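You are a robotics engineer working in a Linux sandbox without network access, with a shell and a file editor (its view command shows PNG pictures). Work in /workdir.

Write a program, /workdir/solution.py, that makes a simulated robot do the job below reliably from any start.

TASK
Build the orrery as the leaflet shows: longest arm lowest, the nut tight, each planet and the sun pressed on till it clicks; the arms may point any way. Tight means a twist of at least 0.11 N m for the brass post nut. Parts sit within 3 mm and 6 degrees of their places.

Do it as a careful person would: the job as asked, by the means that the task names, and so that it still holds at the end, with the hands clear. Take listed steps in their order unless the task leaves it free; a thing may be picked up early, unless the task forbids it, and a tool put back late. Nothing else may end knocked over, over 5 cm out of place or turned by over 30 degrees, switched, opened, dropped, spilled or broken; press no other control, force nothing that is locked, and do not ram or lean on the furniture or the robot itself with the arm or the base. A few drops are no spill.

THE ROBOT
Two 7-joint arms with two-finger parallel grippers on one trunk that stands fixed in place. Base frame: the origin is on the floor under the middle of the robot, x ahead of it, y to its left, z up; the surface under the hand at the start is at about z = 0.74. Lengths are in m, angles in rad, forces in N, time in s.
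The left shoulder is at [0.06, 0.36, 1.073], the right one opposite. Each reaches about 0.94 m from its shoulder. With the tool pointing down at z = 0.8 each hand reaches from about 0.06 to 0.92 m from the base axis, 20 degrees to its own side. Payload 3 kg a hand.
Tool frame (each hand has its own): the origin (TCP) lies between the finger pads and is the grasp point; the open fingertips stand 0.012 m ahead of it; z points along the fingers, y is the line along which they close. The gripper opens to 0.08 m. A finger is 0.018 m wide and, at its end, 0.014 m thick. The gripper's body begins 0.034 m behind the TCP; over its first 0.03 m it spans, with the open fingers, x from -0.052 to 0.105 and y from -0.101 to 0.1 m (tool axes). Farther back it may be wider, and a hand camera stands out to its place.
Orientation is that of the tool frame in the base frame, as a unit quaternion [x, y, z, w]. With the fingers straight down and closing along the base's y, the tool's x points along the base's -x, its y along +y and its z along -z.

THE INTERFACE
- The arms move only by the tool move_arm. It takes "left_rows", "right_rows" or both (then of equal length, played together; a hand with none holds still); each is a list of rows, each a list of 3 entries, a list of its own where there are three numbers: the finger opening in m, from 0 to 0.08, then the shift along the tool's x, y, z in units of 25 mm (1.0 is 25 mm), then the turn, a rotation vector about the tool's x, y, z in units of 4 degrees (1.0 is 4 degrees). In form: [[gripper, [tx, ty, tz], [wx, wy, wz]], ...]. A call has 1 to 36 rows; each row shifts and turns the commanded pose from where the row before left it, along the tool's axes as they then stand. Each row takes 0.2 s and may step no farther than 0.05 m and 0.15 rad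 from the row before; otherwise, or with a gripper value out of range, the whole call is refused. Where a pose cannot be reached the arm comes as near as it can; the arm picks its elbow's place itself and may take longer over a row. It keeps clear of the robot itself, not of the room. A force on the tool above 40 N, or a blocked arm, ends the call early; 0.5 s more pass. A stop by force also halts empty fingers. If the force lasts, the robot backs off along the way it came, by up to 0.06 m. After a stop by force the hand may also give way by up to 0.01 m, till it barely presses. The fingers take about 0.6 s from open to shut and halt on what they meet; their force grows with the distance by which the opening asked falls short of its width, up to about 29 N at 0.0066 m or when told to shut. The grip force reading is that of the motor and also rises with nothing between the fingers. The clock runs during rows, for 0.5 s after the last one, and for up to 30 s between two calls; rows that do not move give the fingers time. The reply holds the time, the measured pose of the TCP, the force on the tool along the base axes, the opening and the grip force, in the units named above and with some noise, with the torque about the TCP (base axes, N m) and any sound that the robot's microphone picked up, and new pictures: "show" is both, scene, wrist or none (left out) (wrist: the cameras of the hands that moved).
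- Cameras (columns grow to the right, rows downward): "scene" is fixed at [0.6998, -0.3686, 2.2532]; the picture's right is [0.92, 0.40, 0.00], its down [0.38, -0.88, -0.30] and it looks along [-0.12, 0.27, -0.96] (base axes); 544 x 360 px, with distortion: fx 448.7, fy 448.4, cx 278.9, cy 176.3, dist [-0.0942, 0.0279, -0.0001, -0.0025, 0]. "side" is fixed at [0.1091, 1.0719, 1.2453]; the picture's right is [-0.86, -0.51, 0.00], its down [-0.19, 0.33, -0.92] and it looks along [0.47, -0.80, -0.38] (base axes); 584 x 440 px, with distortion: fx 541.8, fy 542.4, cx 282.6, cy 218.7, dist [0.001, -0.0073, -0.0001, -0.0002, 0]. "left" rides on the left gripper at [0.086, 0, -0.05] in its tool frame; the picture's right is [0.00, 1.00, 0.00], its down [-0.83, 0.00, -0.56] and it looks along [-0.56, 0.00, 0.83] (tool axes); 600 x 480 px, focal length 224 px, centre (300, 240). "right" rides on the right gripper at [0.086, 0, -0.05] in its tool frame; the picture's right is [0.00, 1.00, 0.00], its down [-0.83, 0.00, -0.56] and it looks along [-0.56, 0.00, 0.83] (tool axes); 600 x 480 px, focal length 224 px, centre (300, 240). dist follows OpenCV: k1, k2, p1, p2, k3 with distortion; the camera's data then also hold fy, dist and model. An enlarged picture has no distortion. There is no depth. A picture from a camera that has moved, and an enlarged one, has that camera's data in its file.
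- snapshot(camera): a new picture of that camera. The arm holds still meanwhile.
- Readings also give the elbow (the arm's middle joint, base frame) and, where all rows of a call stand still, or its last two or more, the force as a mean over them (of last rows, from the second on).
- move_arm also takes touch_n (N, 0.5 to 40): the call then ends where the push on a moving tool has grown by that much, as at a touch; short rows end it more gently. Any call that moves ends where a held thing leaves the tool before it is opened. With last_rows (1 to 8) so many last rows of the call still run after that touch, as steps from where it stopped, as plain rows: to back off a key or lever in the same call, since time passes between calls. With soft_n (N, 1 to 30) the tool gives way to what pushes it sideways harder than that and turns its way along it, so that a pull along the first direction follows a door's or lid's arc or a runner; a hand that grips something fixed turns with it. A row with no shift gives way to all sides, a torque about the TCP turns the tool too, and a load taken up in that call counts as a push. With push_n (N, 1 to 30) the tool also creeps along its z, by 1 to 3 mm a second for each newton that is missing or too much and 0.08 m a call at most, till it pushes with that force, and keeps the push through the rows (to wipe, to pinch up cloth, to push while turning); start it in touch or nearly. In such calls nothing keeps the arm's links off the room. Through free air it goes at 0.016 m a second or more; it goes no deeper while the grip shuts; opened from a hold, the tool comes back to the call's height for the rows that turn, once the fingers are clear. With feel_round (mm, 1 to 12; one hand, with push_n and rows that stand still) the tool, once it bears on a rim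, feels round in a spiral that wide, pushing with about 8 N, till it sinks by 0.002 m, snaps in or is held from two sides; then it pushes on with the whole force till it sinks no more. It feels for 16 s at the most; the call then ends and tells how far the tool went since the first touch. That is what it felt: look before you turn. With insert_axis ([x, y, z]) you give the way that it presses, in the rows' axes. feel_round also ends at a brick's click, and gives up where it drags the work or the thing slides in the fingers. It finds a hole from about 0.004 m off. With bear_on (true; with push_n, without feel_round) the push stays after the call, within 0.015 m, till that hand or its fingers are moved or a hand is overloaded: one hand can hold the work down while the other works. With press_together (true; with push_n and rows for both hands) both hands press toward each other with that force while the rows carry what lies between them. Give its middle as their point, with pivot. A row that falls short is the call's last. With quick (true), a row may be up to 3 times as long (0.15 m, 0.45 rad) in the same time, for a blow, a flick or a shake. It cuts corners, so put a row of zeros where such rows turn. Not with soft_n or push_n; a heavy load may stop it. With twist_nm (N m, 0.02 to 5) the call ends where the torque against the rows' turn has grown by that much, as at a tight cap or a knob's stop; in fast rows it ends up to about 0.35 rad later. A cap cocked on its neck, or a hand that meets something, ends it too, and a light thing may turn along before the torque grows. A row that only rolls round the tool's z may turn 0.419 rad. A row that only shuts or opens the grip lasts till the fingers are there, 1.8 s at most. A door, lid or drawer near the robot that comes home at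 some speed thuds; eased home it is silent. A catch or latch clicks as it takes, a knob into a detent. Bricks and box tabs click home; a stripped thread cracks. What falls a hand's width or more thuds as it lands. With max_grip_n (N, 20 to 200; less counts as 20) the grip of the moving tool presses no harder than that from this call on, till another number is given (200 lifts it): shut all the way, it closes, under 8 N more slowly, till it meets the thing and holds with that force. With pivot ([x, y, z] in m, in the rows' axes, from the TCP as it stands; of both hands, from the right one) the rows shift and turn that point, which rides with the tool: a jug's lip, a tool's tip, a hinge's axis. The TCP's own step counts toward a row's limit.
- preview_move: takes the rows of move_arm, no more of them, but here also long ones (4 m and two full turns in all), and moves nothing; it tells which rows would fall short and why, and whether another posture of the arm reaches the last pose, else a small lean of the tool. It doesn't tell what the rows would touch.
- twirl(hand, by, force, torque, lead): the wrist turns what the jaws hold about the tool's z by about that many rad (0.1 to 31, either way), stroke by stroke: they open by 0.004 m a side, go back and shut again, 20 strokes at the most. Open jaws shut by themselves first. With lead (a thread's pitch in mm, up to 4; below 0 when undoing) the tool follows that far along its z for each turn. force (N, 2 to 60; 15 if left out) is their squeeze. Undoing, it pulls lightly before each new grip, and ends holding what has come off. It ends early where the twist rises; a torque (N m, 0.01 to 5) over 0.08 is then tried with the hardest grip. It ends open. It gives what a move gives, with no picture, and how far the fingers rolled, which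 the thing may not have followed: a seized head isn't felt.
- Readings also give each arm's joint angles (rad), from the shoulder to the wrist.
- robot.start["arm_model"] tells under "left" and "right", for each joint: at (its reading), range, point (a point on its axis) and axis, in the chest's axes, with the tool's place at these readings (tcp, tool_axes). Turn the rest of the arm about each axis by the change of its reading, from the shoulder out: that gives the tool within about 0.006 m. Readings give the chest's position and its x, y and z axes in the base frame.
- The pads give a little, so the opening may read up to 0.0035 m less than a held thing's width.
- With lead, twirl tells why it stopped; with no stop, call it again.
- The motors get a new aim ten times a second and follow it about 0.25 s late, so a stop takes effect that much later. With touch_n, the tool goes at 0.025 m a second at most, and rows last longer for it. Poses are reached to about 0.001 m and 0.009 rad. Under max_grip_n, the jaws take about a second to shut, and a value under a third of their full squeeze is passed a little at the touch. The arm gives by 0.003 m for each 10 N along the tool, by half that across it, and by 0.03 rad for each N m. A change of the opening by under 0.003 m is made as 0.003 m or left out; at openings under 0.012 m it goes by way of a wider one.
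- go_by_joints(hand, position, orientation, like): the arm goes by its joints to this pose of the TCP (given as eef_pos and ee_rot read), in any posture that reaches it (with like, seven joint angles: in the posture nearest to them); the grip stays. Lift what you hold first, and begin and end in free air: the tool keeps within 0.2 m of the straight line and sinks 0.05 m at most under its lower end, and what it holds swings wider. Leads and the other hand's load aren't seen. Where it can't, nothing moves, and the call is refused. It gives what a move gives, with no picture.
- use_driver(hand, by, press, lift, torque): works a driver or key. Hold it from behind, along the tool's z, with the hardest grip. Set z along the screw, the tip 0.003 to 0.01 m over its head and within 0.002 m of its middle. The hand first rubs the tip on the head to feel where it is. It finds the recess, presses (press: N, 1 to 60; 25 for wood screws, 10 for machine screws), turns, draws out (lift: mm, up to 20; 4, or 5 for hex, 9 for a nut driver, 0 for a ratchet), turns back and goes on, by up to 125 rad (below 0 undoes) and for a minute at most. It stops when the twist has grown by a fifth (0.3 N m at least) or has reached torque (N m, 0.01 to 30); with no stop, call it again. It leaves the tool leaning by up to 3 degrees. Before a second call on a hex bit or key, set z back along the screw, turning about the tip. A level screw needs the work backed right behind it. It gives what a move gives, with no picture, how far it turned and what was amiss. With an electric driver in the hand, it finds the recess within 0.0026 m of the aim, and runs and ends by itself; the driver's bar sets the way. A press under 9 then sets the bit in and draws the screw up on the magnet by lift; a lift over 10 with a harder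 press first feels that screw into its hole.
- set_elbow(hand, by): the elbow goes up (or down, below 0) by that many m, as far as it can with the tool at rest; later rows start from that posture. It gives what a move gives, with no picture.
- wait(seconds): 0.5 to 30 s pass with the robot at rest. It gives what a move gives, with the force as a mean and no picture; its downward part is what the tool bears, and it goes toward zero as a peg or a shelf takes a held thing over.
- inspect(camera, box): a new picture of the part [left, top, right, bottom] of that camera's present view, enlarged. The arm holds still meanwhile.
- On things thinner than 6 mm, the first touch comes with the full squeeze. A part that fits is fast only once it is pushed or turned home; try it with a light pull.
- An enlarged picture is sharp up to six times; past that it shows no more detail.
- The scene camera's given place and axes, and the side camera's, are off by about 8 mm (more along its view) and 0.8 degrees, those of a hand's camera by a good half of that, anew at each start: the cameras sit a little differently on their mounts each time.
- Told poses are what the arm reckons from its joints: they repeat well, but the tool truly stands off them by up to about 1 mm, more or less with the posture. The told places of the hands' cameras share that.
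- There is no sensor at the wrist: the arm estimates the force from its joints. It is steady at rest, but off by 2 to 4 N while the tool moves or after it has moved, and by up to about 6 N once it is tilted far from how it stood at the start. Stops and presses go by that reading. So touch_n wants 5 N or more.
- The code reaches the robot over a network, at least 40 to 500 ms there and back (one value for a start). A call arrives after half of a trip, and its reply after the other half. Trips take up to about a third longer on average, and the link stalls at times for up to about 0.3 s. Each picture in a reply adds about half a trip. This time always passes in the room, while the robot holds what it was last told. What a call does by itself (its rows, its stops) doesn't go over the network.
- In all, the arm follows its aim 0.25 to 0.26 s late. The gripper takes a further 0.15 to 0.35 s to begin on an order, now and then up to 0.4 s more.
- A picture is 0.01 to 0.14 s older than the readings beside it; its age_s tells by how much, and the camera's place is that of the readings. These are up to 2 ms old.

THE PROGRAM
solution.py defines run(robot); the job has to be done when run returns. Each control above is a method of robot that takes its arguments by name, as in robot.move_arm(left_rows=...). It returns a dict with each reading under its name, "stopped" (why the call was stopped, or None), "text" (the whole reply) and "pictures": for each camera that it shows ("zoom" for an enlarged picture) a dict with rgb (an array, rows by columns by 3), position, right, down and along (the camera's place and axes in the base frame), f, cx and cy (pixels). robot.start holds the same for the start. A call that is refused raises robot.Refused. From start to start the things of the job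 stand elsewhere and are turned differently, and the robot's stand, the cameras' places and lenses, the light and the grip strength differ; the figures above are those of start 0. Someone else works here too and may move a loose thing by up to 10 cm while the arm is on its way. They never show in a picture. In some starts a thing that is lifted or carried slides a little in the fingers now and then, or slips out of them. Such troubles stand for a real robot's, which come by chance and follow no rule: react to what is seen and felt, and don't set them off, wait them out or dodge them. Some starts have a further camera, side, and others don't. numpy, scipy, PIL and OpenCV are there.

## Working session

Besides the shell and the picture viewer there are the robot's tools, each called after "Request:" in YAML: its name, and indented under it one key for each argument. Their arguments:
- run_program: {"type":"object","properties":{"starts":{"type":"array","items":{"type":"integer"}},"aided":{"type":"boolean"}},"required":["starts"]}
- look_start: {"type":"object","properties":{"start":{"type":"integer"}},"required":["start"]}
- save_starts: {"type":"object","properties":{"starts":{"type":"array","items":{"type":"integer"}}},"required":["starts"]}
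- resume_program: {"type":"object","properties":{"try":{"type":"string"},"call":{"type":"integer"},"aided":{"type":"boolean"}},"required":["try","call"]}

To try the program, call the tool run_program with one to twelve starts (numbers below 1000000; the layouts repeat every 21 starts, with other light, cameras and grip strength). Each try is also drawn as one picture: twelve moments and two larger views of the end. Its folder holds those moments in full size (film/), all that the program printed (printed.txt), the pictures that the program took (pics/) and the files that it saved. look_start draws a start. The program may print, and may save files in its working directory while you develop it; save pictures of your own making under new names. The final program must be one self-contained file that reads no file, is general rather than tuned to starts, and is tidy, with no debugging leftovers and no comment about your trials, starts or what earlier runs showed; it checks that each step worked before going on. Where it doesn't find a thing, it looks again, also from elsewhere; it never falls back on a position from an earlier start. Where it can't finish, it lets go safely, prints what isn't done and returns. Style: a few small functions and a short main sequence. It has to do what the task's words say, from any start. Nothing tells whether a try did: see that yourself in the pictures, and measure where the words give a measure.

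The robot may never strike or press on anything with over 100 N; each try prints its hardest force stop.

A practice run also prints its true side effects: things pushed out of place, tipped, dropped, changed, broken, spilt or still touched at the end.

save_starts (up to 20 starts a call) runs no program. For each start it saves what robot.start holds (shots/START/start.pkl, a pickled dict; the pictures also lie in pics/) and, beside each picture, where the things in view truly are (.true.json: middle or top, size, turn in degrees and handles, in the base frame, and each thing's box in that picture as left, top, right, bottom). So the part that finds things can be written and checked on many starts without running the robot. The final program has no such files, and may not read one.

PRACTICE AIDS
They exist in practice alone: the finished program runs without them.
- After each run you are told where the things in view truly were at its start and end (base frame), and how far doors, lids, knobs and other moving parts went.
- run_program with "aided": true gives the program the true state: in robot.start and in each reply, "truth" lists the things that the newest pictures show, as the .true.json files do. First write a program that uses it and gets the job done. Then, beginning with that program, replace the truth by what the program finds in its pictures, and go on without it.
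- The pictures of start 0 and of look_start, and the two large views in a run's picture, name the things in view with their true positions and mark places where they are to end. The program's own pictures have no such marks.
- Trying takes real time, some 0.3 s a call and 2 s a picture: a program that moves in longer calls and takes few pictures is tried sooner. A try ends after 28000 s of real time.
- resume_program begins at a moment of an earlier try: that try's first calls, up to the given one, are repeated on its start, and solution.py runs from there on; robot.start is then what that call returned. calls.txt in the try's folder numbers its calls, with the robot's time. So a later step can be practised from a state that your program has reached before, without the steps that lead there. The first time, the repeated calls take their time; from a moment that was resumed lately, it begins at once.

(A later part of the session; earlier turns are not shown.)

```bash
cd /workdir && cat src/20_view.py src/30_hand.py src/40_calib.py
```

```text
# ---------------------------------------------------------------- pictures

class View:
    """A picture of a point with its camera, and the parts of the robot that may hide something in it."""

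    def __init__(self, picture, hand, point):
        self.rgb, self.hand, self.point = picture["rgb"], hand, point
        self.blinds = hand.body()[1:] + hand.other.body()
        u, _, vt = np.linalg.svd(np.column_stack([picture[k] for k in ("right", "down", "along")]))
        self.told = pose(picture["position"], u @ vt)
        self.tool = self.told @ inv(pose(CAMERA_AT, CAMERA_AXES))
        self.f, self.scale = picture["f"], picture["f"] / max((point - place(self.told)) @ axis(self.told), 0.05)
        self.centre = np.array([picture["cx"], picture["cy"]]) - 0.5
        self.remount(hand.mount)

    def remount(self, mount):
        """Corrects the camera's told pose by a shift and a turn in its own axes."""
        camera = self.told @ pose(mount[:3], turn(mount[3:]))
        self.eye, self.axes = place(camera), axes(camera)
        return self

    @cached_property
    def tone(self):
        return np.sqrt(cv2.GaussianBlur(self.rgb.astype(np.float32), (0, 0), 0.7) + 4)

    @cached_property
    def shades(self):
        """For each pixel the three figures of COLOURS."""
        red, green, blue = np.moveaxis(np.log(cv2.GaussianBlur(self.rgb.astype(np.float32), (0, 0), 0.8) + 2), 2, 0)
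        a, b, light = red - green - self.hand.cast[0], blue - green - self.hand.cast[1], (red + green + blue) / 3
        ground = np.any([np.hypot(a - COLOURS[k][0], b - COLOURS[k][1]) < 0.045 for k in ("table", "wood")], 0)
        return np.dstack([a, b, light - np.median(light[ground | (ground.mean() < 0.05)])]).astype(np.float32)

    def likeness(self, colours):
        """How like one of the colours each pixel is, from 0 to 1; a paler or deeper shade still counts."""
        total = 0
        for a, b, light, spread in (COLOURS[name] for name in colours.split()):
            depth, (x, y) = np.hypot(a, b), unit(np.array([a + 1e-6, b]))
            scales = np.array([[0.012 + 0.21 * depth], [0.02 + 0.06 * depth], [spread]])
            matrix = np.array([[x, y, 0, -depth], [-y, x, 0, 0], [0, 0, 1, -light]]) / scales
            total += np.exp(-0.5 * (cv2.transform(self.shades, matrix) ** 2).sum(2))
        return np.minimum(total, 1)

    def uncovered(self, things):
        """1 for the pixels that none of the things takes up."""
        mask = np.ones(self.rgb.shape[:2], np.float32)
        for thing in things:
            for solid in thing.solids:
                points = carried(thing.pose, np.concatenate(solid.edges(carried(inv(thing.pose), self.eye))))
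                points = points[(points - self.eye) @ self.axes[:, 2] > 0.035]
                if len(points):
                    hull = cv2.convexHull(np.round(self.pixel(points)).astype(np.int32))
                    cv2.fillConvexPoly(mask, hull, 0)
        return cv2.erode(mask, np.ones((5, 5)))

    def pixel(self, points):
        v = (points - self.eye) @ self.axes
        return self.centre + self.f * v[..., :2] / np.maximum(v[..., 2:], 1e-3)

    def ray(self, pixels):
        d = (np.asarray(pixels, float) - self.centre) / self.f
        return unit(np.concatenate([d, np.ones_like(d[..., :1])], -1) @ self.axes.T)

    def on_level(self, pixels, z):
        d = self.ray(pixels)
        return self.eye + d * (z - self.eye[2]) / d[..., 2:]

    def inside(self, pixels, margin=3):
        return ((pixels > margin) & (pixels < np.array(self.rgb.shape[1::-1]) - 1 - margin)).all(-1)


def sample(image, pixels):
    """The image's values at the pixels, 0 outside it."""
    count = pixels.size // 2
    rows = np.resize(pixels.astype(np.float32), (count // 256 + 1, 256, 2))
    values = cv2.remap(image, rows, None, cv2.INTER_LINEAR).reshape((-1,) + image.shape[2:])
    return values[:count].reshape(pixels.shape[:-1] + image.shape[2:])


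def soften(image, sigma):
    shrink = max(1, int(sigma / 3))
    small = cv2.resize(image, None, fx=1 / shrink, fy=1 / shrink, interpolation=cv2.INTER_AREA)
    return cv2.resize(cv2.GaussianBlur(small, (0, 0), sigma / shrink), image.shape[::-1])


def edge_profiles(view, curve, reach, bright_line=False):
    """Looks across a curve: its pixels, its normals, the steps along these and how strong an edge each step shows."""
    pixels = view.pixel(curve)
    along = unit(np.gradient(pixels, axis=0) + 1e-9)
    across = along[:, ::-1] * [1, -1]
    steps = np.arange(-reach - 2, reach + 2.1, 0.5)
    probes = pixels[:, None] + steps[:, None] * across[:, None]
    tones = sum(sample(view.tone, probes + k * along[:, None]) for k in (-1.5, 0, 1.5)) / 3
    if bright_line:
        return pixels, across, steps[4:-4], (2 * tones[:, 4:-4] - tones[:, :-8] - tones[:, 8:])[..., :2].sum(-1)
    return pixels, across, steps[2:-2], norm(tones[:, 4:] - tones[:, :-4], axis=-1)


def nearest_edges(view, curve, reach, bright_line):
    """The edges that lie best beside a curve: their pixels, their normals and their strengths."""
    pixels, across, steps, strength = edge_profiles(view, curve, reach, bright_line)
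    before, here, after = strength[:, :-2], strength[:, 1:-1], strength[:, 2:]
    peaks = here * ((here >= before) & (here > after)) * np.exp(-0.5 * (steps[1:-1] / reach) ** 2)
    best = np.arange(len(pixels)), peaks.argmax(1)
    a, b, c = before[best], here[best], after[best]
    offset = steps[1:-1][best[1]] + 0.25 * np.clip((a - c) / np.minimum(a - 2 * b + c, -1e-6), -1, 1)
    return pixels + offset[:, None] * across, across, np.clip(peaks[best] - 0.2, 0, 1)


def fit_edges(model, guess, spread, reaches, bright_lines=0):
    """Fits model(x), rows of view, curve and weight, to the edges; gives x and the share of matched points."""
    guess, z = np.array(guess, float), np.zeros(len(guess))
    for reach in reaches:
        curves = model(guess + z * spread)
        found = [nearest_edges(view, curve, reach, k < bright_lines) for k, (view, curve, _) in enumerate(curves)]
        edges, normals, strengths = (np.concatenate(column) for column in zip(*found))
        weights = np.concatenate([weight * view.inside(view.pixel(curve), reach + 4) for view, curve, weight in curves])

        def misses(z):
            pixels = np.concatenate([view.pixel(curve) for view, curve, _ in model(guess + z * spread)])
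            return ((pixels - edges) * normals).sum(1)

        miss, step = misses(z), np.zeros(len(z))
        slope = np.column_stack([(misses(z + e * 1e-3) - miss) / 1e-3 for e in np.eye(len(z))])
        for k in range(8):
            left = miss + slope @ step
            w = weights * strengths / (1 + (left / max(0.5, 0.5 * reach * 0.7 ** k)) ** 2)
            step -= np.linalg.solve(slope.T @ (slope * w[:, None]) + np.eye(len(z)), slope.T @ (w * left) + z + step)
        z = z + step
    return guess + z * spread, float(np.average(np.minimum(2 * strengths, 1) * (abs(left) < 1.3), weights=weights + 1e-9))


# ---------------------------------------------------------------- the hands

class Linkage:
    """The joints of one arm; postures come in stacks, one to a row."""

    def __init__(self, start, side):
        model = start["arm_model"][side]
        chest, frame = np.array(start["chest position"]), np.array(start["chest axes"])
        self.zero, self.limits = np.array(model["at"]), np.array(model["range"]).T
        self.points = chest + np.array(model["point"] + [model["tcp"]]) @ frame
        self.axes = unit(np.array(model["axis"]) @ frame)
        self.tool = (np.array(model["tool_axes"]) @ frame).T
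        self.sense = -np.sign(self.axes[0, 2])

    def forward(self, q):
        """The joints' points and axes, and the tool's pose."""
        R, points, pivots = np.eye(3)[None], [np.tile(self.points[0], (len(q), 1))], []
        for k, step in enumerate(turn((q - self.zero).T[..., None] * self.axes[:, None])):
            R = R @ step
            pivots.append(R @ self.axes[k])
            points.append(points[-1] + R @ (self.points[k + 1] - self.points[k]))
        return np.stack(points[:7], 1), np.stack(pivots, 1), pose(points[7], R @ self.tool)

    def solve(self, poses):
        """Postures with the elbow upright for these poses, and how far they stay off the joints' ends."""
        bearing = np.radians(heading(place(poses) - 0.2 * axis(poses) - self.points[0]))
        twist = np.arctan2(-poses[:, 1, 0] - poses[:, 0, 1], poses[:, 1, 1] - poses[:, 0, 0])
        q = np.tile([0, 0, 0, 2.0, 0, 1.1, 0], (len(poses), 1))
        q[:, 0], q[:, 6] = -self.sense * bearing, self.sense * (twist - bearing)
        for _ in range(20):
            points, pivots, now = self.forward(q)
            miss = np.hstack([place(poses) - place(now), 0.2 * rotvec(axes(poses @ inv(now)))])
            slope = np.concatenate([np.cross(pivots, place(now)[:, None] - points), 0.2 * pivots], 2)
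            slope[:, 2] = 0
            step = np.linalg.solve(slope @ slope.transpose(0, 2, 1) + 1e-4 * np.eye(7), slope @ miss[..., None])[..., 0]
            q = q + step / np.maximum(1, abs(step).max(1, keepdims=True) / 0.4)
        middle = self.limits.mean(0)
        q = (q - middle + np.pi) % (2 * np.pi) - np.pi + middle
        room = np.column_stack([q - self.limits[0], self.limits[1] - q, q[:, 3] - 0.6, 2.0 - abs(q[:, 4])]).min(1)
        return q, np.where(norm(miss, axis=1) < 0.001, room, -1)

    def beads(self, q):
        """Balls round the links from the upper arm to the wrist, and the tool's pose."""
        points, pivots, T = self.forward(q)
        shoulder, bend, elbow, wrist = points.transpose(1, 0, 2)[1:5]
        back, side = self.sense * pivots[:, 4], -self.sense * pivots[:, 5]
        balls = [((shoulder + bend) / 2, 0.08), (bend, 0.09), (elbow, 0.11), (wrist + 0.38 * back, 0.09),
                 (wrist + 0.29 * back, 0.07), (wrist + 0.21 * back + 0.02 * side, 0.07),
                 (wrist + 0.11 * back + 0.07 * side, 0.055), (wrist + 0.07 * side, 0.07), (wrist, 0.068)]
        balls += [(place(T) - depth * axis(T), 0.06) for depth in (0.19, 0.25)]
        return np.stack([np.column_stack([centre, np.full(len(q), r)]) for centre, r in balls], 1), T


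class Hand:
    """One arm with its gripper and its camera."""

    def __init__(self, robot, side, world):
        self.robot, self.side, self.world = robot, side, world
        self.sign = 1 if side == "left" else -1
        self.linkage = Linkage(robot.start, side)
        self.home = pose([0.34, 0.38 * self.sign, 1.12], tool(0))
        self.mount, self.cast = np.zeros(6), np.zeros(2)
        self.other = self.held = self.grasp = None
        self.read(robot.start)
        self.aim, self.opening = self.pose, min(self.width, 0.08)
        self.parked = self.body(self.linkage.solve(self.home[None])[0][0])

    def read(self, reply):
        self.pose = pose(reply[self.side + "_eef_pos"], Rotation.from_quat(reply[self.side + "_ee_rot"]).as_matrix())
        self.width = reply[self.side + "_gripper_width"]
        self.joints = np.array(reply[self.side + "_joint angles"])
        self.force = np.array(reply[self.side + "_contact_force"])
        if self.held:
            self.held.pose = self.pose @ self.grasp

    def call(self, control, **arguments):
        """Works one of the robot's controls for this hand; tells why it stopped early, if it did."""
        try:
            reply = getattr(self.robot, control)(**arguments)
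        except self.robot.Refused as refusal:
            self.aim = self.pose
            raise NoWay(f"the {self.side} arm: {refusal}") from None
        self.world.told += reply["text"]
        for hand in (self, self.other):
            hand.read(reply)
        if reply["stopped"] or norm(place(self.aim) - place(self.pose)) > 0.02:
            self.aim = self.pose
        for hand in (self, self.other):
            if hand.held and (hand.width < 0.002 or hand is self and "left the tool" in (reply["stopped"] or "")):
                part, hand.held, hand.opening = hand.held, None, 0.03
                raise Dropped(f"the {part.name} has left the fingers")
        return reply["stopped"]

    def body(self, q=None, opening=None):
        """The arm and its gripper as things to keep clear of."""
        beads, T = self.linkage.beads((self.joints if q is None else q)[None])
        base = [ball(self.linkage.points[0] - depth * UP, 0.1) for depth in (0, 0.12, 0.24)]
        return [Thing("arm", "robot", [ball(b[:3], b[3]) for b in beads[0]] + base, np.eye(4)),
                gripper(round(1000 * (self.width if opening is None else opening))).at(T[0])]

    def obstacles(self):
        return [thing for thing in self.world.things() if thing is not self.held] + self.other.body()

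    def check(self, poses, opening, things, load=None):
        """Postures for these poses, and by how much each is clear of the things; -1 where it is out of reach."""
        beads = gripper(round(1000 * opening)).beads
        gaps = clearance(beads_at(poses, beads if load is None else np.vstack([beads, load])), things)
        q, free = np.zeros((len(poses), 7)), np.flatnonzero(gaps > 0)
        if len(free):
            q[free], room = self.linkage.solve(poses[free])
            links = clearance(self.linkage.beads(q[free])[0], things)
            gaps[free] = np.where(room > 0.06, np.minimum.reduce([gaps[free], links, room / 20]), -1)
        return q, gaps

    def check_way(self, goals, way, opening, things, least):
        """Like check, but for the whole straight way from each goal back to goal + way; only those over least count."""
        q, gaps = self.check(goals, opening, things)
        for part in np.linspace(1, 0, int(norm(way, axis=-1).max() / 0.018) + 2)[:-1]:
            left = np.flatnonzero(gaps > least)
            if len(left):
                gaps[left] = np.minimum(gaps[left], self.check(shifted(goals, part * way)[left], opening, things)[1])
        return q, gaps

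    def load(self):
        return beads_at(self.grasp, self.held.beads) if self.held else None

    def passes(self, postures, things):
        """Whether the arm keeps clear, by more the farther from both ends, on its way through these postures."""
        legs = [np.linspace(a, b, int(abs(b - a).max() / 0.05) + 2) for a, b in zip(postures, postures[1:])]
        links, poses = self.linkage.beads(np.concatenate(legs))
        beads = gripper(round(1000 * self.width)).beads
        beads = beads_at(poses, np.vstack([beads, self.load()]) if self.held else beads)
        gaps = np.minimum(clearances(beads, things), clearances(links, things))
        gone = np.append(0, np.cumsum(norm(np.diff(place(poses), axis=0), axis=1)))
        first, last = np.minimum(gaps[:, [0, -1], None], 0.004).transpose(1, 0, 2)
        wanted = np.minimum(first + 0.15 * gone, last + 0.15 * (gone[-1] - gone))
        return bool((gaps > np.minimum(wanted, 0.018) - 0.001).all())

    def route(self, goal, detour):
        """The lowest clear way to the goal, straight or by a detour, as stops with their postures."""
        things, rises = self.obstacles(), (0, 0.04, 0.09, 0.15, 0.23, 0.32)
        half = pose((place(self.pose) + place(goal)) / 2 * [0.85, 1, 0] + 1.08 * UP, tool(-20 * self.sign))
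        stops = np.array([shifted(end, rise * UP) for end in (self.pose, goal) for rise in rises] + [half, self.home])
        q, room = self.linkage.solve(stops)
        n = len(rises)
        for up, down in sorted(product(range(n), range(n)), key=lambda k: rises[k[0]] + rises[k[1]]):
            way = [up] * (up > 0) + [2 * n + detour - 1] * (detour > 0) + [n + down] * (down > 0) + [n]
            if room[way].min() > 0.03 and self.passes([self.joints, *q[way]], things):
                return zip(stops[way], q[way])
        raise NoWay(f"the {self.side} hand finds no clear way to {np.round(place(goal), 3)}")

    def swing_to(self, goal, q):
        """Goes by the joints, in two legs where the tool would stray far from the straight line."""
        poses = self.linkage.forward(np.linspace(self.joints, q, 21))[2]
        way = place(poses)
        if way[:, 2].min() < way[[0, -1], 2].min() - 0.03 or norm(way - np.linspace(way[0], way[-1], 21), axis=1).max() > 0.15:
            self.swing_to(poses[10], (self.joints + q) / 2)
            return self.swing_to(goal, q)
        self.aim = goal
        stopped = self.call("go_by_joints", hand=self.side, position=place(goal).tolist(), like=q.tolist(),
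                            orientation=Rotation.from_matrix(axes(goal)).as_quat().tolist())
        if stopped:
            raise Failed(f"the {self.side} arm was stopped: {stopped}")

    def travel(self, goal):
        """Goes through free air to the goal."""
        for detour in range(3):
            try:
                for stop, q in self.route(goal, detour):
                    self.swing_to(stop, q)
                return
            except NoWay:
                if detour == 2:
                    raise

    def park(self):
        if norm(place(self.pose) - place(self.home)) > 0.02:
            self.travel(self.home)

    def play(self, poses, **options):
        """Goes through the poses, in the steps that the robot resolves; tells why it stopped early, if it did."""
        rows = []
        for T in poses:
            step = inv(self.aim) @ T
            shift, twist = np.round(place(step), 4), 2 * np.round(rotvec(axes(step)) / 2, 4)
            rows.append([self.opening, (shift / 0.025).tolist(), (twist / np.radians(4)).tolist()])
            self.aim = self.aim @ pose(shift, turn(twist))
        return self.call("move_arm", **{self.side + "_rows": rows}, **options)

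    def move(self, goal, speed=0.1, **options):
        """A short straight move."""
        way, twist = place(goal) - place(self.aim), rotvec(axes(goal @ inv(self.aim)))
        n = min(36, int(max(norm(way) / (0.2 * speed), norm(twist) / 0.06)) + 1)
        parts = np.arange(1, n + 1)[:, None] / n
        return self.play(pose(place(self.aim) + parts * way, turn(parts * twist) @ axes(self.aim)), **options)

    def grip(self, opening):
        self.opening = float(np.clip(opening, 0, 0.08))
        self.play([self.aim] * 2)

    def let_go(self):
        """Opens a little and draws the fingers back."""
        self.held = None
        self.grip(max(self.width + RELEASE + 0.002, ROD_OPENING))
        self.move(shifted(self.aim, -RETREAT * axis(self.aim)), 0.06)

    def look(self, point, span):
        """A picture, enlarged so that it shows about that span round the point."""
        v = carried(inv(self.pose @ pose(CAMERA_AT, CAMERA_AXES) @ pose(self.mount[:3])), point)
        half = np.array([300, 240]) * np.clip(223.5 * span * norm(v) / v[2] ** 2 / 480, 1 / 6, 1)
        middle = np.clip([300, 240] + 223.5 * v[:2] / v[2], half, [600, 480] - half)
        box = [int(round(b)) for b in (*(middle - half), *(middle + half))]
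        return View(self.robot.inspect(camera=self.side, box=box)["pictures"]["zoom"], self, point)

    def face(self, point, elevation, distance, yaw=None, unlike=None, besides=()):
        """Brings the camera to a clear view of the point: about as wished, or well apart from the eye unlike."""
        yaws, elevations, distances, raised = grid(YAWS, np.arange(90, 0, -10), distance * np.array([1, 1.25, 1.6]), [0, 14, 28])
        R = tool(yaws, 55.8 - elevations + raised)
        eyes = point - distances[:, None] * (spin(yaws) @ spin(elevations, [0, 1, 0]))[..., 0]
        poses = pose(eyes - R @ CAMERA_AT, R)
        costs = abs(elevations - elevation) / 15 + 5 * (distances / distance - 1) + abs(raised - 14) / 40
        costs += norm(rotvec(axes(poses @ inv(self.pose))), axis=1) / 2 + norm(place(poses) - place(self.pose), axis=1)
        costs += self.world.jitter(len(costs))
        if yaw is not None:
            costs += angle(toward(yaws), toward(yaw)) / 15
        if unlike is not None:
            costs += np.maximum(abs(angle(eyes - point, unlike - point) - 90) - 25, 0) / 8
        things = self.obstacles() + list(besides)
        for batch in np.array_split(np.argsort(costs)[:1200], 12):
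            batch = batch[self.check(poses[batch], self.width, things, self.load())[1] > 0.018]
            for k in batch[in_sight(eyes[batch], point, [t for t in things if t.kind != "unseen"], 0.028)][:3]:
                with suppress(NoWay):
                    return self.travel(poses[k])
        raise NoWay(f"the {self.side} camera finds no clear view of {np.round(point, 3)}")


# ---------------------------------------------------------------- the cameras' mounts

def dial_rings(view, centre):
    return [(view, circle(centre, UP, radius), 1) for radius in DIAL_RINGS]


def find_dial(view, guess, reach):
    """The dial's middle as one picture shows it within reach of the guess, and how well its gold rings match."""
    glow, best = view.tone[..., :2].sum(-1), guess
    glow = np.minimum(soften(glow, 0.0011 * view.scale) - soften(glow, 0.003 * view.scale), 0.7)
    for across, ups in ((np.arange(-reach, reach, 0.002), [0]), (np.arange(-0.012, 0.0121, 0.001), np.arange(-0.012, 0.0121, 0.003))):
        shifts, rings = np.column_stack(grid(across, across, ups)), np.concatenate([curve for _, curve, _ in dial_rings(view, best)])
        best = best + shifts[sample(glow, view.pixel(rings + shifts[:, None])).mean(1).argmax()]
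    centre, match = fit_edges(lambda x: dial_rings(view, x), best, 0.003, (4, 3, 2), 2)
    return centre, match * view.inside(view.pixel(rings)).mean()


def pad_edges(view, width):
    """The edges of the finger pads that the hand's own camera sees."""
    x, back, tip, edges = 0.0086, -0.0054, 0.0099, []
    for side in (1, -1):
        near, far, rim = side * (width / 2 + np.array([0.002, 0.0075, 0.0092]))
        edges += [([x, rim, back + 0.001], [x, rim, tip - 0.001]), ([x, near, tip], [x, far, tip]),
                  ([-x, near, back], [-x, far, back])]
    return [(view, carried(view.tool, np.linspace(*ends, 16)), 1) for ends in edges]


def calibrate(hand, stand):
    """Finds how the hand's camera sits on its mount, from the dial and from its own fingers."""
    dial, seen, fingers = carried(stand.pose, DIAL_HEIGHT * UP), [], []
    hand.other.park()
    for yaw, elevation in ((60, 70), (0, 60), (-60, 45), (-110, 70), (-165, 80), (-30, 80), (-90, 55), (30, 55)):
        if len(seen) < 5:
            hand.face(dial, elevation, 0.29, yaw * hand.sign)
            view = hand.look(dial, 0.24)
            centre, match = find_dial(view, dial, 0.04)
            seen += [(view, centre)] * (match > 0.6)
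    if len(seen) < 4:
        raise Failed("the stand's dial is not in view")
    for opening in (0.02, 0.07):
        hand.grip(opening)
        fingers.append((hand.look(place(hand.pose), opening + 0.05), hand.width))

    def rings(x):
        return [ring for view, _ in seen for ring in dial_rings(view.remount(x[:6]), x[6:])]

    def rings_and_pads(x):
        return rings(x) + [edge for view, width in fingers for edge in pad_edges(view.remount(x[:6]), width)]

    equations = np.vstack([np.hstack([-axes(view.told), np.eye(3)[:, :2]]) for view, _ in seen])
    x = np.linalg.lstsq(equations, np.concatenate([centre - dial[2] * UP for _, centre in seen]), rcond=None)[0]
    spread = np.array([0.005] * 3 + [0.01] * 3 + [0.003] * 2 + [0.0003])
    x, _ = fit_edges(rings, [*x[:3], 0, 0, 0, *x[3:], dial[2]], spread, (6, 4, 3), 2 * len(seen))
    x, match = fit_edges(rings_and_pads, x, spread, (16, 10, 6, 3, 2), 2 * len(seen))
    if match < 0.7:
        raise Failed(f"the {hand.side} camera could not be calibrated")
    hand.mount, stand.pose = x[:6], pose([*x[6:8], TABLE_Z])
```

```bash
cd /workdir && cat src/45_finding.py src/50_world.py
```

```text
# ---------------------------------------------------------------- finding things in pictures

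class Evidence:
    """What some pictures show of a thing's colours, where no known thing covers them."""

    def __init__(self, thing, views, known=()):
        self.views, self.masks = views, [view.uncovered([*view.blinds, *known]) for view in views]
        self.probes = [(*solid.probes(), solid.colour) for solid in thing.solids if solid.colour]
        self.maps = [[[soften(like, blur * view.scale) for _, blur in spots]
                      for view, mask in zip(views, self.masks) for like in [mask * view.likeness(colours)]]
                     for spots, _, colours in self.probes]

    def score(self, poses, count=None):
        """How well the colours of the thing's solids, or of its first ones, show at each pose.

        As glare can wash a colour out, a picture that shows it counts more than one that does not."""
        scores = []
        for (spots, _, _), maps in zip(self.probes[:count], self.maps):
            inner, outer = (carried(poses, points) for points, _ in spots)
            shown, seen = 0, 0.25
            for view, mask, (here, around) in zip(self.views, self.masks, maps):
                pixels = view.pixel(inner)
                stands_out = sample(here, pixels) - sample(around, view.pixel(outer))
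                weight = sample(mask, pixels) * (1 + 3 * np.maximum(stands_out, 0))
                shown, seen = shown + weight * stands_out, seen + weight
            scores.append(np.sqrt(np.maximum((shown / seen).mean(1) + 0.02, 0)))
        return np.average(scores, 0, [weight for _, weight, _ in self.probes[:count]])

    def climb(self, poses, about, shift, twist):
        """Shakes each pose about a point of the thing, ever less, and keeps the best; gives them best first."""
        random = np.random.default_rng(0)
        for size in (1, 1, 0.6, 0.6, 0.35, 0.35, 0.2, 0.1):
            x = random.normal(size=(len(poses), 150, 6)) * np.repeat([shift, np.radians(twist)], 3) * size
            x[:, 0], x[:, 1:75, :3] = 0, 0
            trials = nudged(poses[:, None], x * random.integers(0, 2, x.shape), about)
            scores = self.score(trials.reshape(-1, 4, 4)).reshape(len(poses), -1)
            poses = trials[np.arange(len(poses)), scores.argmax(1)]
        return poses[np.argsort(-scores.max(1))]


@dataclass
class Patch:
    """The piece of a thing within the span round a point of it; the spread, in mm and degrees, tells how sure its pose is."""
    thing: Thing
    about: np.ndarray
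    span: float = 1.0
    spread: tuple = (3, 3, 3, 5, 5, 5)

    def outline(self, view, others):
        """Its edges in the thing's frame, with weights for what shows of them."""
        T, curves = self.thing.pose, []
        for curve in (c for solid in self.thing.solids for c in solid.edges(carried(inv(T), view.eye))):
            pixels = view.pixel(carried(T, curve))
            weight = np.minimum(norm(np.gradient(pixels, axis=0), axis=1) / 3, 1) * view.inside(pixels)
            curves.append((curve, weight * (norm(curve - self.about, axis=1) < self.span)))
        points, weights = (np.concatenate(column) for column in zip(*curves))
        some = np.flatnonzero(weights)
        if len(some):
            weights[some] *= in_sight(view.eye, carried(T, points[some]), [self.thing, *view.blinds, *others])
        parts = np.split(weights, np.cumsum([len(curve) for curve, _ in curves])[:-1])
        return [(curve, weight) for (curve, _), weight in zip(curves, parts) if weight.any()]


def locate(patch, views, others):
    """The patch's pose after the shift that brings most of its outline onto edges, be they faint or strong."""
    T, steps = patch.thing.pose, np.linspace(-2, 2, 21)
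    units = np.column_stack(grid(steps, steps, steps))
    shifts, middle = units * patch.spread[:3] / 1000 @ axes(T).T, carried(T, patch.about)
    scores = -0.01 * (units ** 2).sum(1)
    for view in views:
        moves, curves = view.pixel(middle + shifts) - view.pixel(middle), patch.outline(view, others)
        reach, table = int(abs(moves).max()) + 2, 0
        moved = np.column_stack(grid(*[np.arange(-reach, reach + 1)] * 2))[:, ::-1]
        for curve, weight in curves:
            _, across, offsets, strength = edge_profiles(view, carried(T, curve), 1.5 * reach)
            index = np.round(2 * (moved @ across.T - offsets[0])).astype(int)
            table += np.tanh(strength)[np.arange(len(curve)), index] @ weight / (20 + sum(w.sum() for _, w in curves))
        if curves:
            table = table.reshape(2 * reach + 1, -1).astype(np.float32)
            scores += sample(np.maximum(table, cv2.dilate(table, np.ones((5, 5))) - 0.03), moves + reach)
    return shifted(T, shifts[scores.argmax()])


def refine(patches, views, others=(), slack=0.002):
    """The poses at which the patches' edges, looked for within the slack, fit the pictures; and the share that matches.

    Each later picture may shift a little, so that its rays meet those of the first."""
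    curves = [(k, view, *edge) for k, patch in enumerate(patches) for view in views for edge in patch.outline(view, others)]
    if not curves:
        return [patch.thing.pose for patch in patches], 0.0
    views = list(dict.fromkeys(view for _, view, _, _ in curves))
    skews = unit(np.cross(views[0].eye - views[0].point, [view.eye - view.point for view in views]))

    def poses(x):
        return [nudged(patch.thing.pose, x[6 * k:6 * k + 6], patch.about) for k, patch in enumerate(patches)]

    def model(x):
        T, shifts = poses(x), dict(zip(views, x[-len(views):, None] * skews))
        return [(view, carried(T[k], curve) + shifts[view], weight) for k, view, curve, weight in curves]

    units = [np.repeat([0.001, 0 if patch.thing.kind == "sun" else np.radians(1)], 3) for patch in patches]
    spread = np.append(np.multiply(units, [patch.spread for patch in patches]), [0.0004] * len(views))
    reaches = np.round(np.geomspace(np.clip(slack * max(view.scale for view in views), 4, 24), 2, 4))
    x, match = fit_edges(model, 0 * spread, spread, reaches)
    return poses(x), match


def rests(thing):
    """The ways in which the thing can lie, each with the height of its origin."""
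    if thing.kind == "arm":
        leans = spin([0, 88, -88], [1, 0, 0])
    elif thing.kind == "planet":
        r = thing.solids[0].half[0]
        leans = spin([0, 51, 122] if thing.name == "saturn" else [4 + np.degrees(np.arccos(r / (r + PEG_LENGTH)))], [0, 1, 0])
    else:
        leans = spin([0, 90] if thing.kind == "nut" else [0], [0, 1, 0])
    return [(R, (thing.beads[:, 3] - thing.beads[:, :3] @ R[2]).max()) for R in leans]


def peaks(points, values, count, apart):
    """Where the values are highest, no two nearer than apart."""
    values, found = values.copy(), []
    while len(found) < count and values.max() > -1:
        found.append(values.argmax())
        values[norm((points - points[found[-1]]).reshape(len(points), -1), axis=1) < apart] = -1
    return found


def best_fit(thing, views, evidence, seeds, about, others):
    """Works groups of seed poses up by colours, then by edges; gives the winner and its mark, up to about 1."""
    ends = np.array([thing.solids[0].centre, thing.solids[-1].centre])
    seeds = [group[peaks(carried(group, ends) * [[1], [0.3]], evidence.score(group), 12 // len(seeds), 0.012)] for group in seeds]
    twist = 0 if thing.kind == "sun" else 9
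    poses = [*evidence.climb(np.concatenate(seeds), about, 0.003, twist)[:5], *[T for group in seeds for T in group[:2]]]
    fits = []
    for T in poses:
        for slack in (0.002, 0.001):
            (T,), match = refine([Patch(thing.at(T), about)], views, others, slack)
        fits.append((T, 0.5 * match + 0.7 * evidence.score(T[None])[0]))
    return max(fits, key=lambda fit: fit[1])


def search(world, thing, views, low, high):
    """The likeliest pose of a thing that lies between two corners, and its mark."""
    known = world.covers(thing)
    evidence, anchor = Evidence(thing, views, known), thing.solids[0].centre
    ground, seeds = np.column_stack(grid(*[np.arange(a, b, 0.004) for a, b in zip(low[:2], high[:2])], [0])), []
    ground[:, 2] = world.floor(ground)
    for R, height in rests(thing):
        spots = ground + (height + R[2] @ anchor) * UP
        values = np.where(thing.allows(spots), evidence.score(pose(spots - R @ anchor, R), 1), -1)
        turns = spin(np.arange(0, 360, 2 if thing.kind == "arm" else 15)) @ R
        seeds.append(pose(spots[peaks(spots, values, 40, 0.014)][:, None] - turns @ anchor, turns).reshape(-1, 4, 4))
    seeds += [] if thing.pose is None else [thing.pose[None]]
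    return best_fit(thing, views, evidence, seeds, anchor, known)


def find_hole(sun, view):
    """The sun's pose if the picture shows its hole, the one sharp rim on its smooth face; else None."""
    (T,), _ = refine([Patch(sun, np.zeros(3))], [view], slack=0.005)
    across = np.column_stack(grid(*[np.arange(-64, 65)] * 2, [0]))
    poses = pose(place(T), swing(-UP, unit(view.eye - place(T))) @ turn(np.radians(across[norm(across, axis=1) < 64])))
    light = view.tone.sum(-1)
    sharp = np.tanh(norm(np.gradient(soften(light, 0.0003 * view.scale)), axis=0) * view.scale / 8000)
    rim, around = (sample(sharp, view.pixel(carried(poses, circle(-SUN_FLAT * UP, UP, r)))).mean(1) for r in (0.0031, 0.006))
    print("hole", round((rim - around).max(), 2))
    return poses[(rim - 0.3 * around).argmax()] if (rim - around).max() > 0.3 else None


def search_prop(thing, views, low, high):
    """The pose of a wide thing that stands about square to the table's edge between two corners, if it shows."""
    evidence = Evidence(thing, views)
    x, y, turned = grid(*[np.arange(a, b, 0.01) for a, b in zip(low, high)], np.arange(-12, 13, 3))
    poses = pose(np.column_stack([x, y, TABLE_Z + 0 * x]), spin(turned))
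    for _ in range(2):
        scores = evidence.score(poses)
        x, y, turned = grid(*[np.arange(-0.006, 0.0061, 0.001)] * 2, np.arange(-2, 2.1, 0.5))
        best, poses = poses[scores.argmax()], poses[scores.argmax()] @ pose(np.column_stack([x, y, 0 * x]), spin(turned))
    return best if scores.max() > 0.27 else None


# ---------------------------------------------------------------- what is where

@dataclass
class Joint:
    """What a part goes onto, its seat in that thing's frame, its own leading point and how deep that goes."""
    base: Thing
    seat: np.ndarray
    tip: np.ndarray
    depth: float


class World:
    """The hands, and what is known of the room and the parts; until it is seen, the hands keep well off."""

    def __init__(self, robot):
        self.robot, self.parts, self.props = robot, make_parts(), make_props()
        self.hands = self.left, self.right = Hand(robot, "left", self), Hand(robot, "right", self)
        self.left.other, self.right.other = self.right, self.left
        self.stand, self.corner = self.parts["stand"], None
        self.room = make_room(0.28, min(-0.5, place(self.right.pose)[1] - 0.105))
        self.unseen = [Thing("unseen", "unseen", [block([0.2, -1, 0], [2, 2, 0.90])], np.eye(4))]
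        self.random, self.setbacks, self.told = np.random.default_rng(0), 0, ""

    def things(self):
        return [t for t in [self.room, *self.unseen, *self.props, *self.parts.values()] if t.pose is not None]

    def covers(self, *shown):
        """The things that may hide these in a picture."""
        post = Thing("post", "stand", self.stand.solids[1:], self.stand.pose)
        return [t for t in self.things() + [post] * (self.stand not in shown)
                if t is post or t not in shown and t.kind not in ("room", "unseen", "tray", "cloth", "stand")]

    def floor(self, points):
        """The height of the table, a tray or the dial under these points."""
        heights, low = np.full(points.shape[:-1], TABLE_Z), points * [1, 1, 0] + (TABLE_Z + 0.004) * UP
        for thing in (t for t in self.things() if t.kind in ("tray", "stand")):
            heights[thing.solids[0].gap(carried(inv(thing.pose), low)) < 0] = TABLE_Z + 2 * thing.solids[0].half[2]
        return heights

    def jitter(self, count):
        """Chance costs that make a step's repeat differ from the attempt that failed."""
        return 0.6 * min(self.setbacks, 4) * self.random.random(count)

    def nearest_hands(self, point):
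        return sorted(self.hands, key=lambda hand: norm(point - hand.linkage.points[0]))

    def joint(self, part):
        name = part.name.split()[0]
        if part.kind == "arm":
            height = COLLAR_HEIGHT + HUB_HEIGHT * list(PLANETS).index(name)
            return Joint(self.stand, pose(height * UP, spin(PLANETS[name][-1])), np.zeros(3), POST_HEIGHT - height)
        if part.kind == "planet":
            arm, tip = self.parts[name + " arm"], -(part.solids[0].half[0] + PEG_LENGTH) * UP
            return Joint(arm, pose(socket_top(arm) - tip - PIN_LENGTH * UP), tip, PIN_LENGTH)
        if part.kind == "nut":
            return Joint(self.stand, pose(SHOULDER_HEIGHT * UP), np.zeros(3), POST_HEIGHT - SHOULDER_HEIGHT)
        if part.kind == "sun":
            return Joint(self.parts["nut"], pose((NUT_HEIGHT + SUN_FLAT) * UP), -SUN_FLAT * UP, NUT_PIN_HEIGHT - NUT_HEIGHT)
        return Joint(self.parts["saturn"], pose(0.001 * UP), np.zeros(3), 0.01)

    def seat(self, part):
        """The pose that a part has in the finished orrery, but for a turn about its own axis."""
        joint = self.joint(part)
        return joint.base.pose @ joint.seat

    def ghosts(self, before=None):
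        """The arms that are still to go on, up to a given part, in their places give or take a few degrees."""
        arms = [self.parts[name] for name in ORDER[:min(8, ORDER.index(before.name) if before else 8)]]
        return [arm.at(self.seat(arm) @ pose(np.zeros(3), spin(a))) for arm in arms if not arm.fitted for a in (-4, 4)]


def socket_top(arm):
    return arm.solids[-1].centre + SOCKET_HEIGHT / 2 * UP


def find_border(views, first, second, inward):
    """Of the lines on the table between these points, the one with the greatest rise in lightness inward."""
    lines, score = np.linspace(first, second, 60, axis=1), 0
    for view in views:
        inner, outer = view.pixel(lines + inward), view.pixel(lines - inward)
        rise = (sample(view.tone, inner) - sample(view.tone, outer)).sum(-1)
        score += np.median(rise * view.inside(inner) * view.inside(outer), axis=1)
    return lines[cv2.blur(score[:, None], (1, 5)).argmax(), 0]


def measure_room(world, views):
    """Finds the table's front edge and the wall beside it."""
    steps = np.arange(0, 0.4, 0.002)[:, None]
    starts = [0.2, -0.4, TABLE_Z] + steps * [1, 0, 0]
    front = find_border(views, starts, starts + [0, 0.8, 0], np.array([0.005, 0, 0]))[0]
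    starts = [front + 0.03, -0.8, TABLE_Z] + steps * [0, 1, 0]
    wall = find_border(views[1:], starts, starts + [0.45, 0, 0], np.array([0, -0.008, 0]))[1] + 0.012
    world.corner, world.room = np.array([front, wall, TABLE_Z]), make_room(front, wall)


def find_cast(world, view):
    """Takes the camera's colour cast from the bare table."""
    pixels = view.pixel(world.corner + np.column_stack(grid(np.arange(0.02, 0.35, 0.01), np.arange(0.05, 1.2, 0.01), [0])))
    shades = sample(view.shades, pixels[view.inside(pixels)])[:, :2]
    view.hand.cast = np.median(shades[norm(shades - [-0.06, 0.03], axis=1) < 0.15], 0)


def look_at(world, point, span, elevation=90, distance=0.41, **wishes):
    """A picture of the point, by the nearer hand if it is free and can take it, else by the other."""
    for hand in world.nearest_hands(point):
        if not hand.held:
            with suppress(NoWay):
                if norm(place(hand.other.pose)[:2] - point[:2]) < 0.3:
                    hand.other.park()
                hand.face(point, elevation, distance, **wishes)
                return hand.look(point, span)
    raise NoWay(f"no camera gets a view of {np.round(point, 3)}")


def survey(world, span=0.44):
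    """Pictures from above that cover the table's working part."""
    views, across = [], np.arange(1.16, 0.1, -0.45 * span)
    for k, y in enumerate(across):
        for x in np.arange(0.28 * span, 0.56, 0.66 * span)[::(-1) ** k]:
            with suppress(NoWay):
                views.append(look_at(world, world.corner + [x, y, 0], span))
    return views


def find_props(world, views):
    """Finds the trays, the leaflet and the cloth, each in its part of the table."""
    ranges = [([0.1, 0.8], [0.35, 1.2]), ([0.1, 0.15], [0.35, 0.55]), ([0.25, 0.45], [0.55, 0.9]), ([0.05, 1.2], [0.4, 1.55])]
    for thing, (low, high) in zip(world.props, ranges):
        thing.pose = search_prop(thing, views, world.corner[:2] + low, world.corner[:2] + high)
    if any(thing.pose is None for thing in world.props[:3]):
        raise Failed("the trays and the leaflet are not all in view")


def find_stand(world, views):
    """Finds the stand near the point that one of the pictures was taken of; tells whether it is there."""
    found = [(*find_dial(view, view.point * [1, 1, 0] + (TABLE_Z + DIAL_HEIGHT) * UP, 0.16), view) for view in views]
    dial, match, view = max(found, key=lambda each: each[1])
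    print("dial", round(match, 2), np.round(dial, 4))
    if match > 0.5:
        world.stand.pose = pose(view.on_level(view.pixel(dial), TABLE_Z + DIAL_HEIGHT) - DIAL_HEIGHT * UP)
    return match > 0.5


def find_parts(world, views, parts):
    """Looks for these parts all over the table, the large ones first."""
    for part in sorted(parts, key=lambda p: -norm(p.bounds.half) if p.kind != "nut" else -0.026):
        T, mark = search(world, part, views, world.corner + [-0.03, 0.01, 0], world.corner + [0.68, 1.35, 0])
        part.pose = T if mark > LIKELY else None


def take_stock(world):
    """Measures the room, sets the cameras right and finds all that lies on the table."""
    for hand in world.hands:
        hand.travel(hand.home)
    first = [hand.look(place(hand.pose), 1.0) for hand in world.hands]
    measure_room(world, first)
    world.unseen.append(Thing("unseen", "unseen", [block([world.corner[0] + 0.43, -1, 0], [2, 2, 1.02])], np.eye(4)))
    for view in first:
        find_cast(world, view)
    views = survey(world)
    find_props(world, views)
    if not find_stand(world, views):
        raise Failed("the stand is not in view")
    for hand in world.hands:
        calibrate(hand, world.stand)
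    for view in first + views:
        view.remount(view.hand.mount)
    measure_room(world, first)
    find_props(world, views)
    world.unseen = []
    find_parts(world, views, [part for part in world.parts.values() if part is not world.stand])


def two_looks(world, point, span, *elevations):
    """Close pictures of a point from two sides, or from one where there is no second."""
    views = [look_at(world, point, span, elevations[0], 0.17 + 0.4 * span)]
    with suppress(NoWay):
        views.append(look_at(world, point, span, elevations[1], 0.17 + 0.4 * span, unlike=views[0].eye))
    return views


def look_closely(world, part):
    """Measures a loose part; tells whether it is about where it was thought to be."""
    views = two_looks(world, carried(part.pose, part.bounds.centre), 2 * norm(part.bounds.half) + 0.06, 45, 60)
    anchor = carried(part.pose, part.solids[0].centre)
    T, mark = search(world, part, views, anchor - 0.022, anchor + 0.022)
    print("close", part.name, round(mark, 2))
    if mark > SURE:
        part.pose = pose(place(T), axes(part.pose)) if part.kind == "sun" else T
    return mark > SURE


def find(world, part):
    """Finds a loose part: where it was last, round about there, then all over the table, ever more finely."""
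    last = None if part.pose is None else place(part.pose)
    if last is not None and look_closely(world, part):
        return
    for span in (None, 0.44, 0.26)[last is None:]:
        part.pose, part.shunned = None, []
        if span:
            views = survey(world, span)
        else:
            spot = np.append(last[:2], TABLE_Z)
            views = [look_at(world, spot, 0.5)]
            views.append(look_at(world, spot, 0.5, 60, unlike=views[0].eye))
        for _ in range(3):
            find_parts(world, views, [part])
            if part.pose is None:
                break
            if look_closely(world, part):
                return
            part.shunned.append(carried(part.pose, part.solids[0].centre))
    part.pose, part.shunned = None, []
    raise Missing(f"the {part.name} is nowhere to be seen")


def measure_arm(world, arm, views, most):
    """Measures how an arm on the post points and droops; it may have swivelled by at most so many degrees."""
    turns = np.arange(-most, most, 0.5)
    seeds = pose(place(world.seat(arm)), spin(turns) @ axes(arm.pose))
    arm.pose = seeds[(Evidence(arm, views).score(seeds) - 0.15 * np.minimum(abs(turns) / 60, 1)).argmax()]
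    for slack in (0.005, 0.002):
        patch = Patch(arm, np.zeros(3), spread=(0.3, 0.3, 0.3, 0.7, 1, 2))
        (arm.pose,), match = refine([patch], views, world.covers(arm), slack)
    print("arm", arm.name, round(match, 2), round(heading(arm.pose[:3, 0]), 1), np.round(np.degrees(arm.pose[2, :2]), 1))


def review(world):
    """Measures from above where the stand is now and how the arms on it point; till then the hands keep well over it."""
    world.unseen = [Thing("unseen", "unseen", [drum(0, 0.17, 0.33)], world.stand.pose)]
    try:
        for elevation in (90, 70, 60):
            view = look_at(world, carried(world.stand.pose, 0.1 * UP), 0.54, elevation, 0.3)
            if find_stand(world, [view]):
                break
        else:
            raise Missing("the stand is nowhere to be seen")
    finally:
        world.unseen = []
    for part in (world.parts[name] for name in ORDER if world.parts[name].fitted):
        if part.kind == "arm":
            measure_arm(world, part, [view], 180)
        else:
            part.pose = world.seat(part)
```

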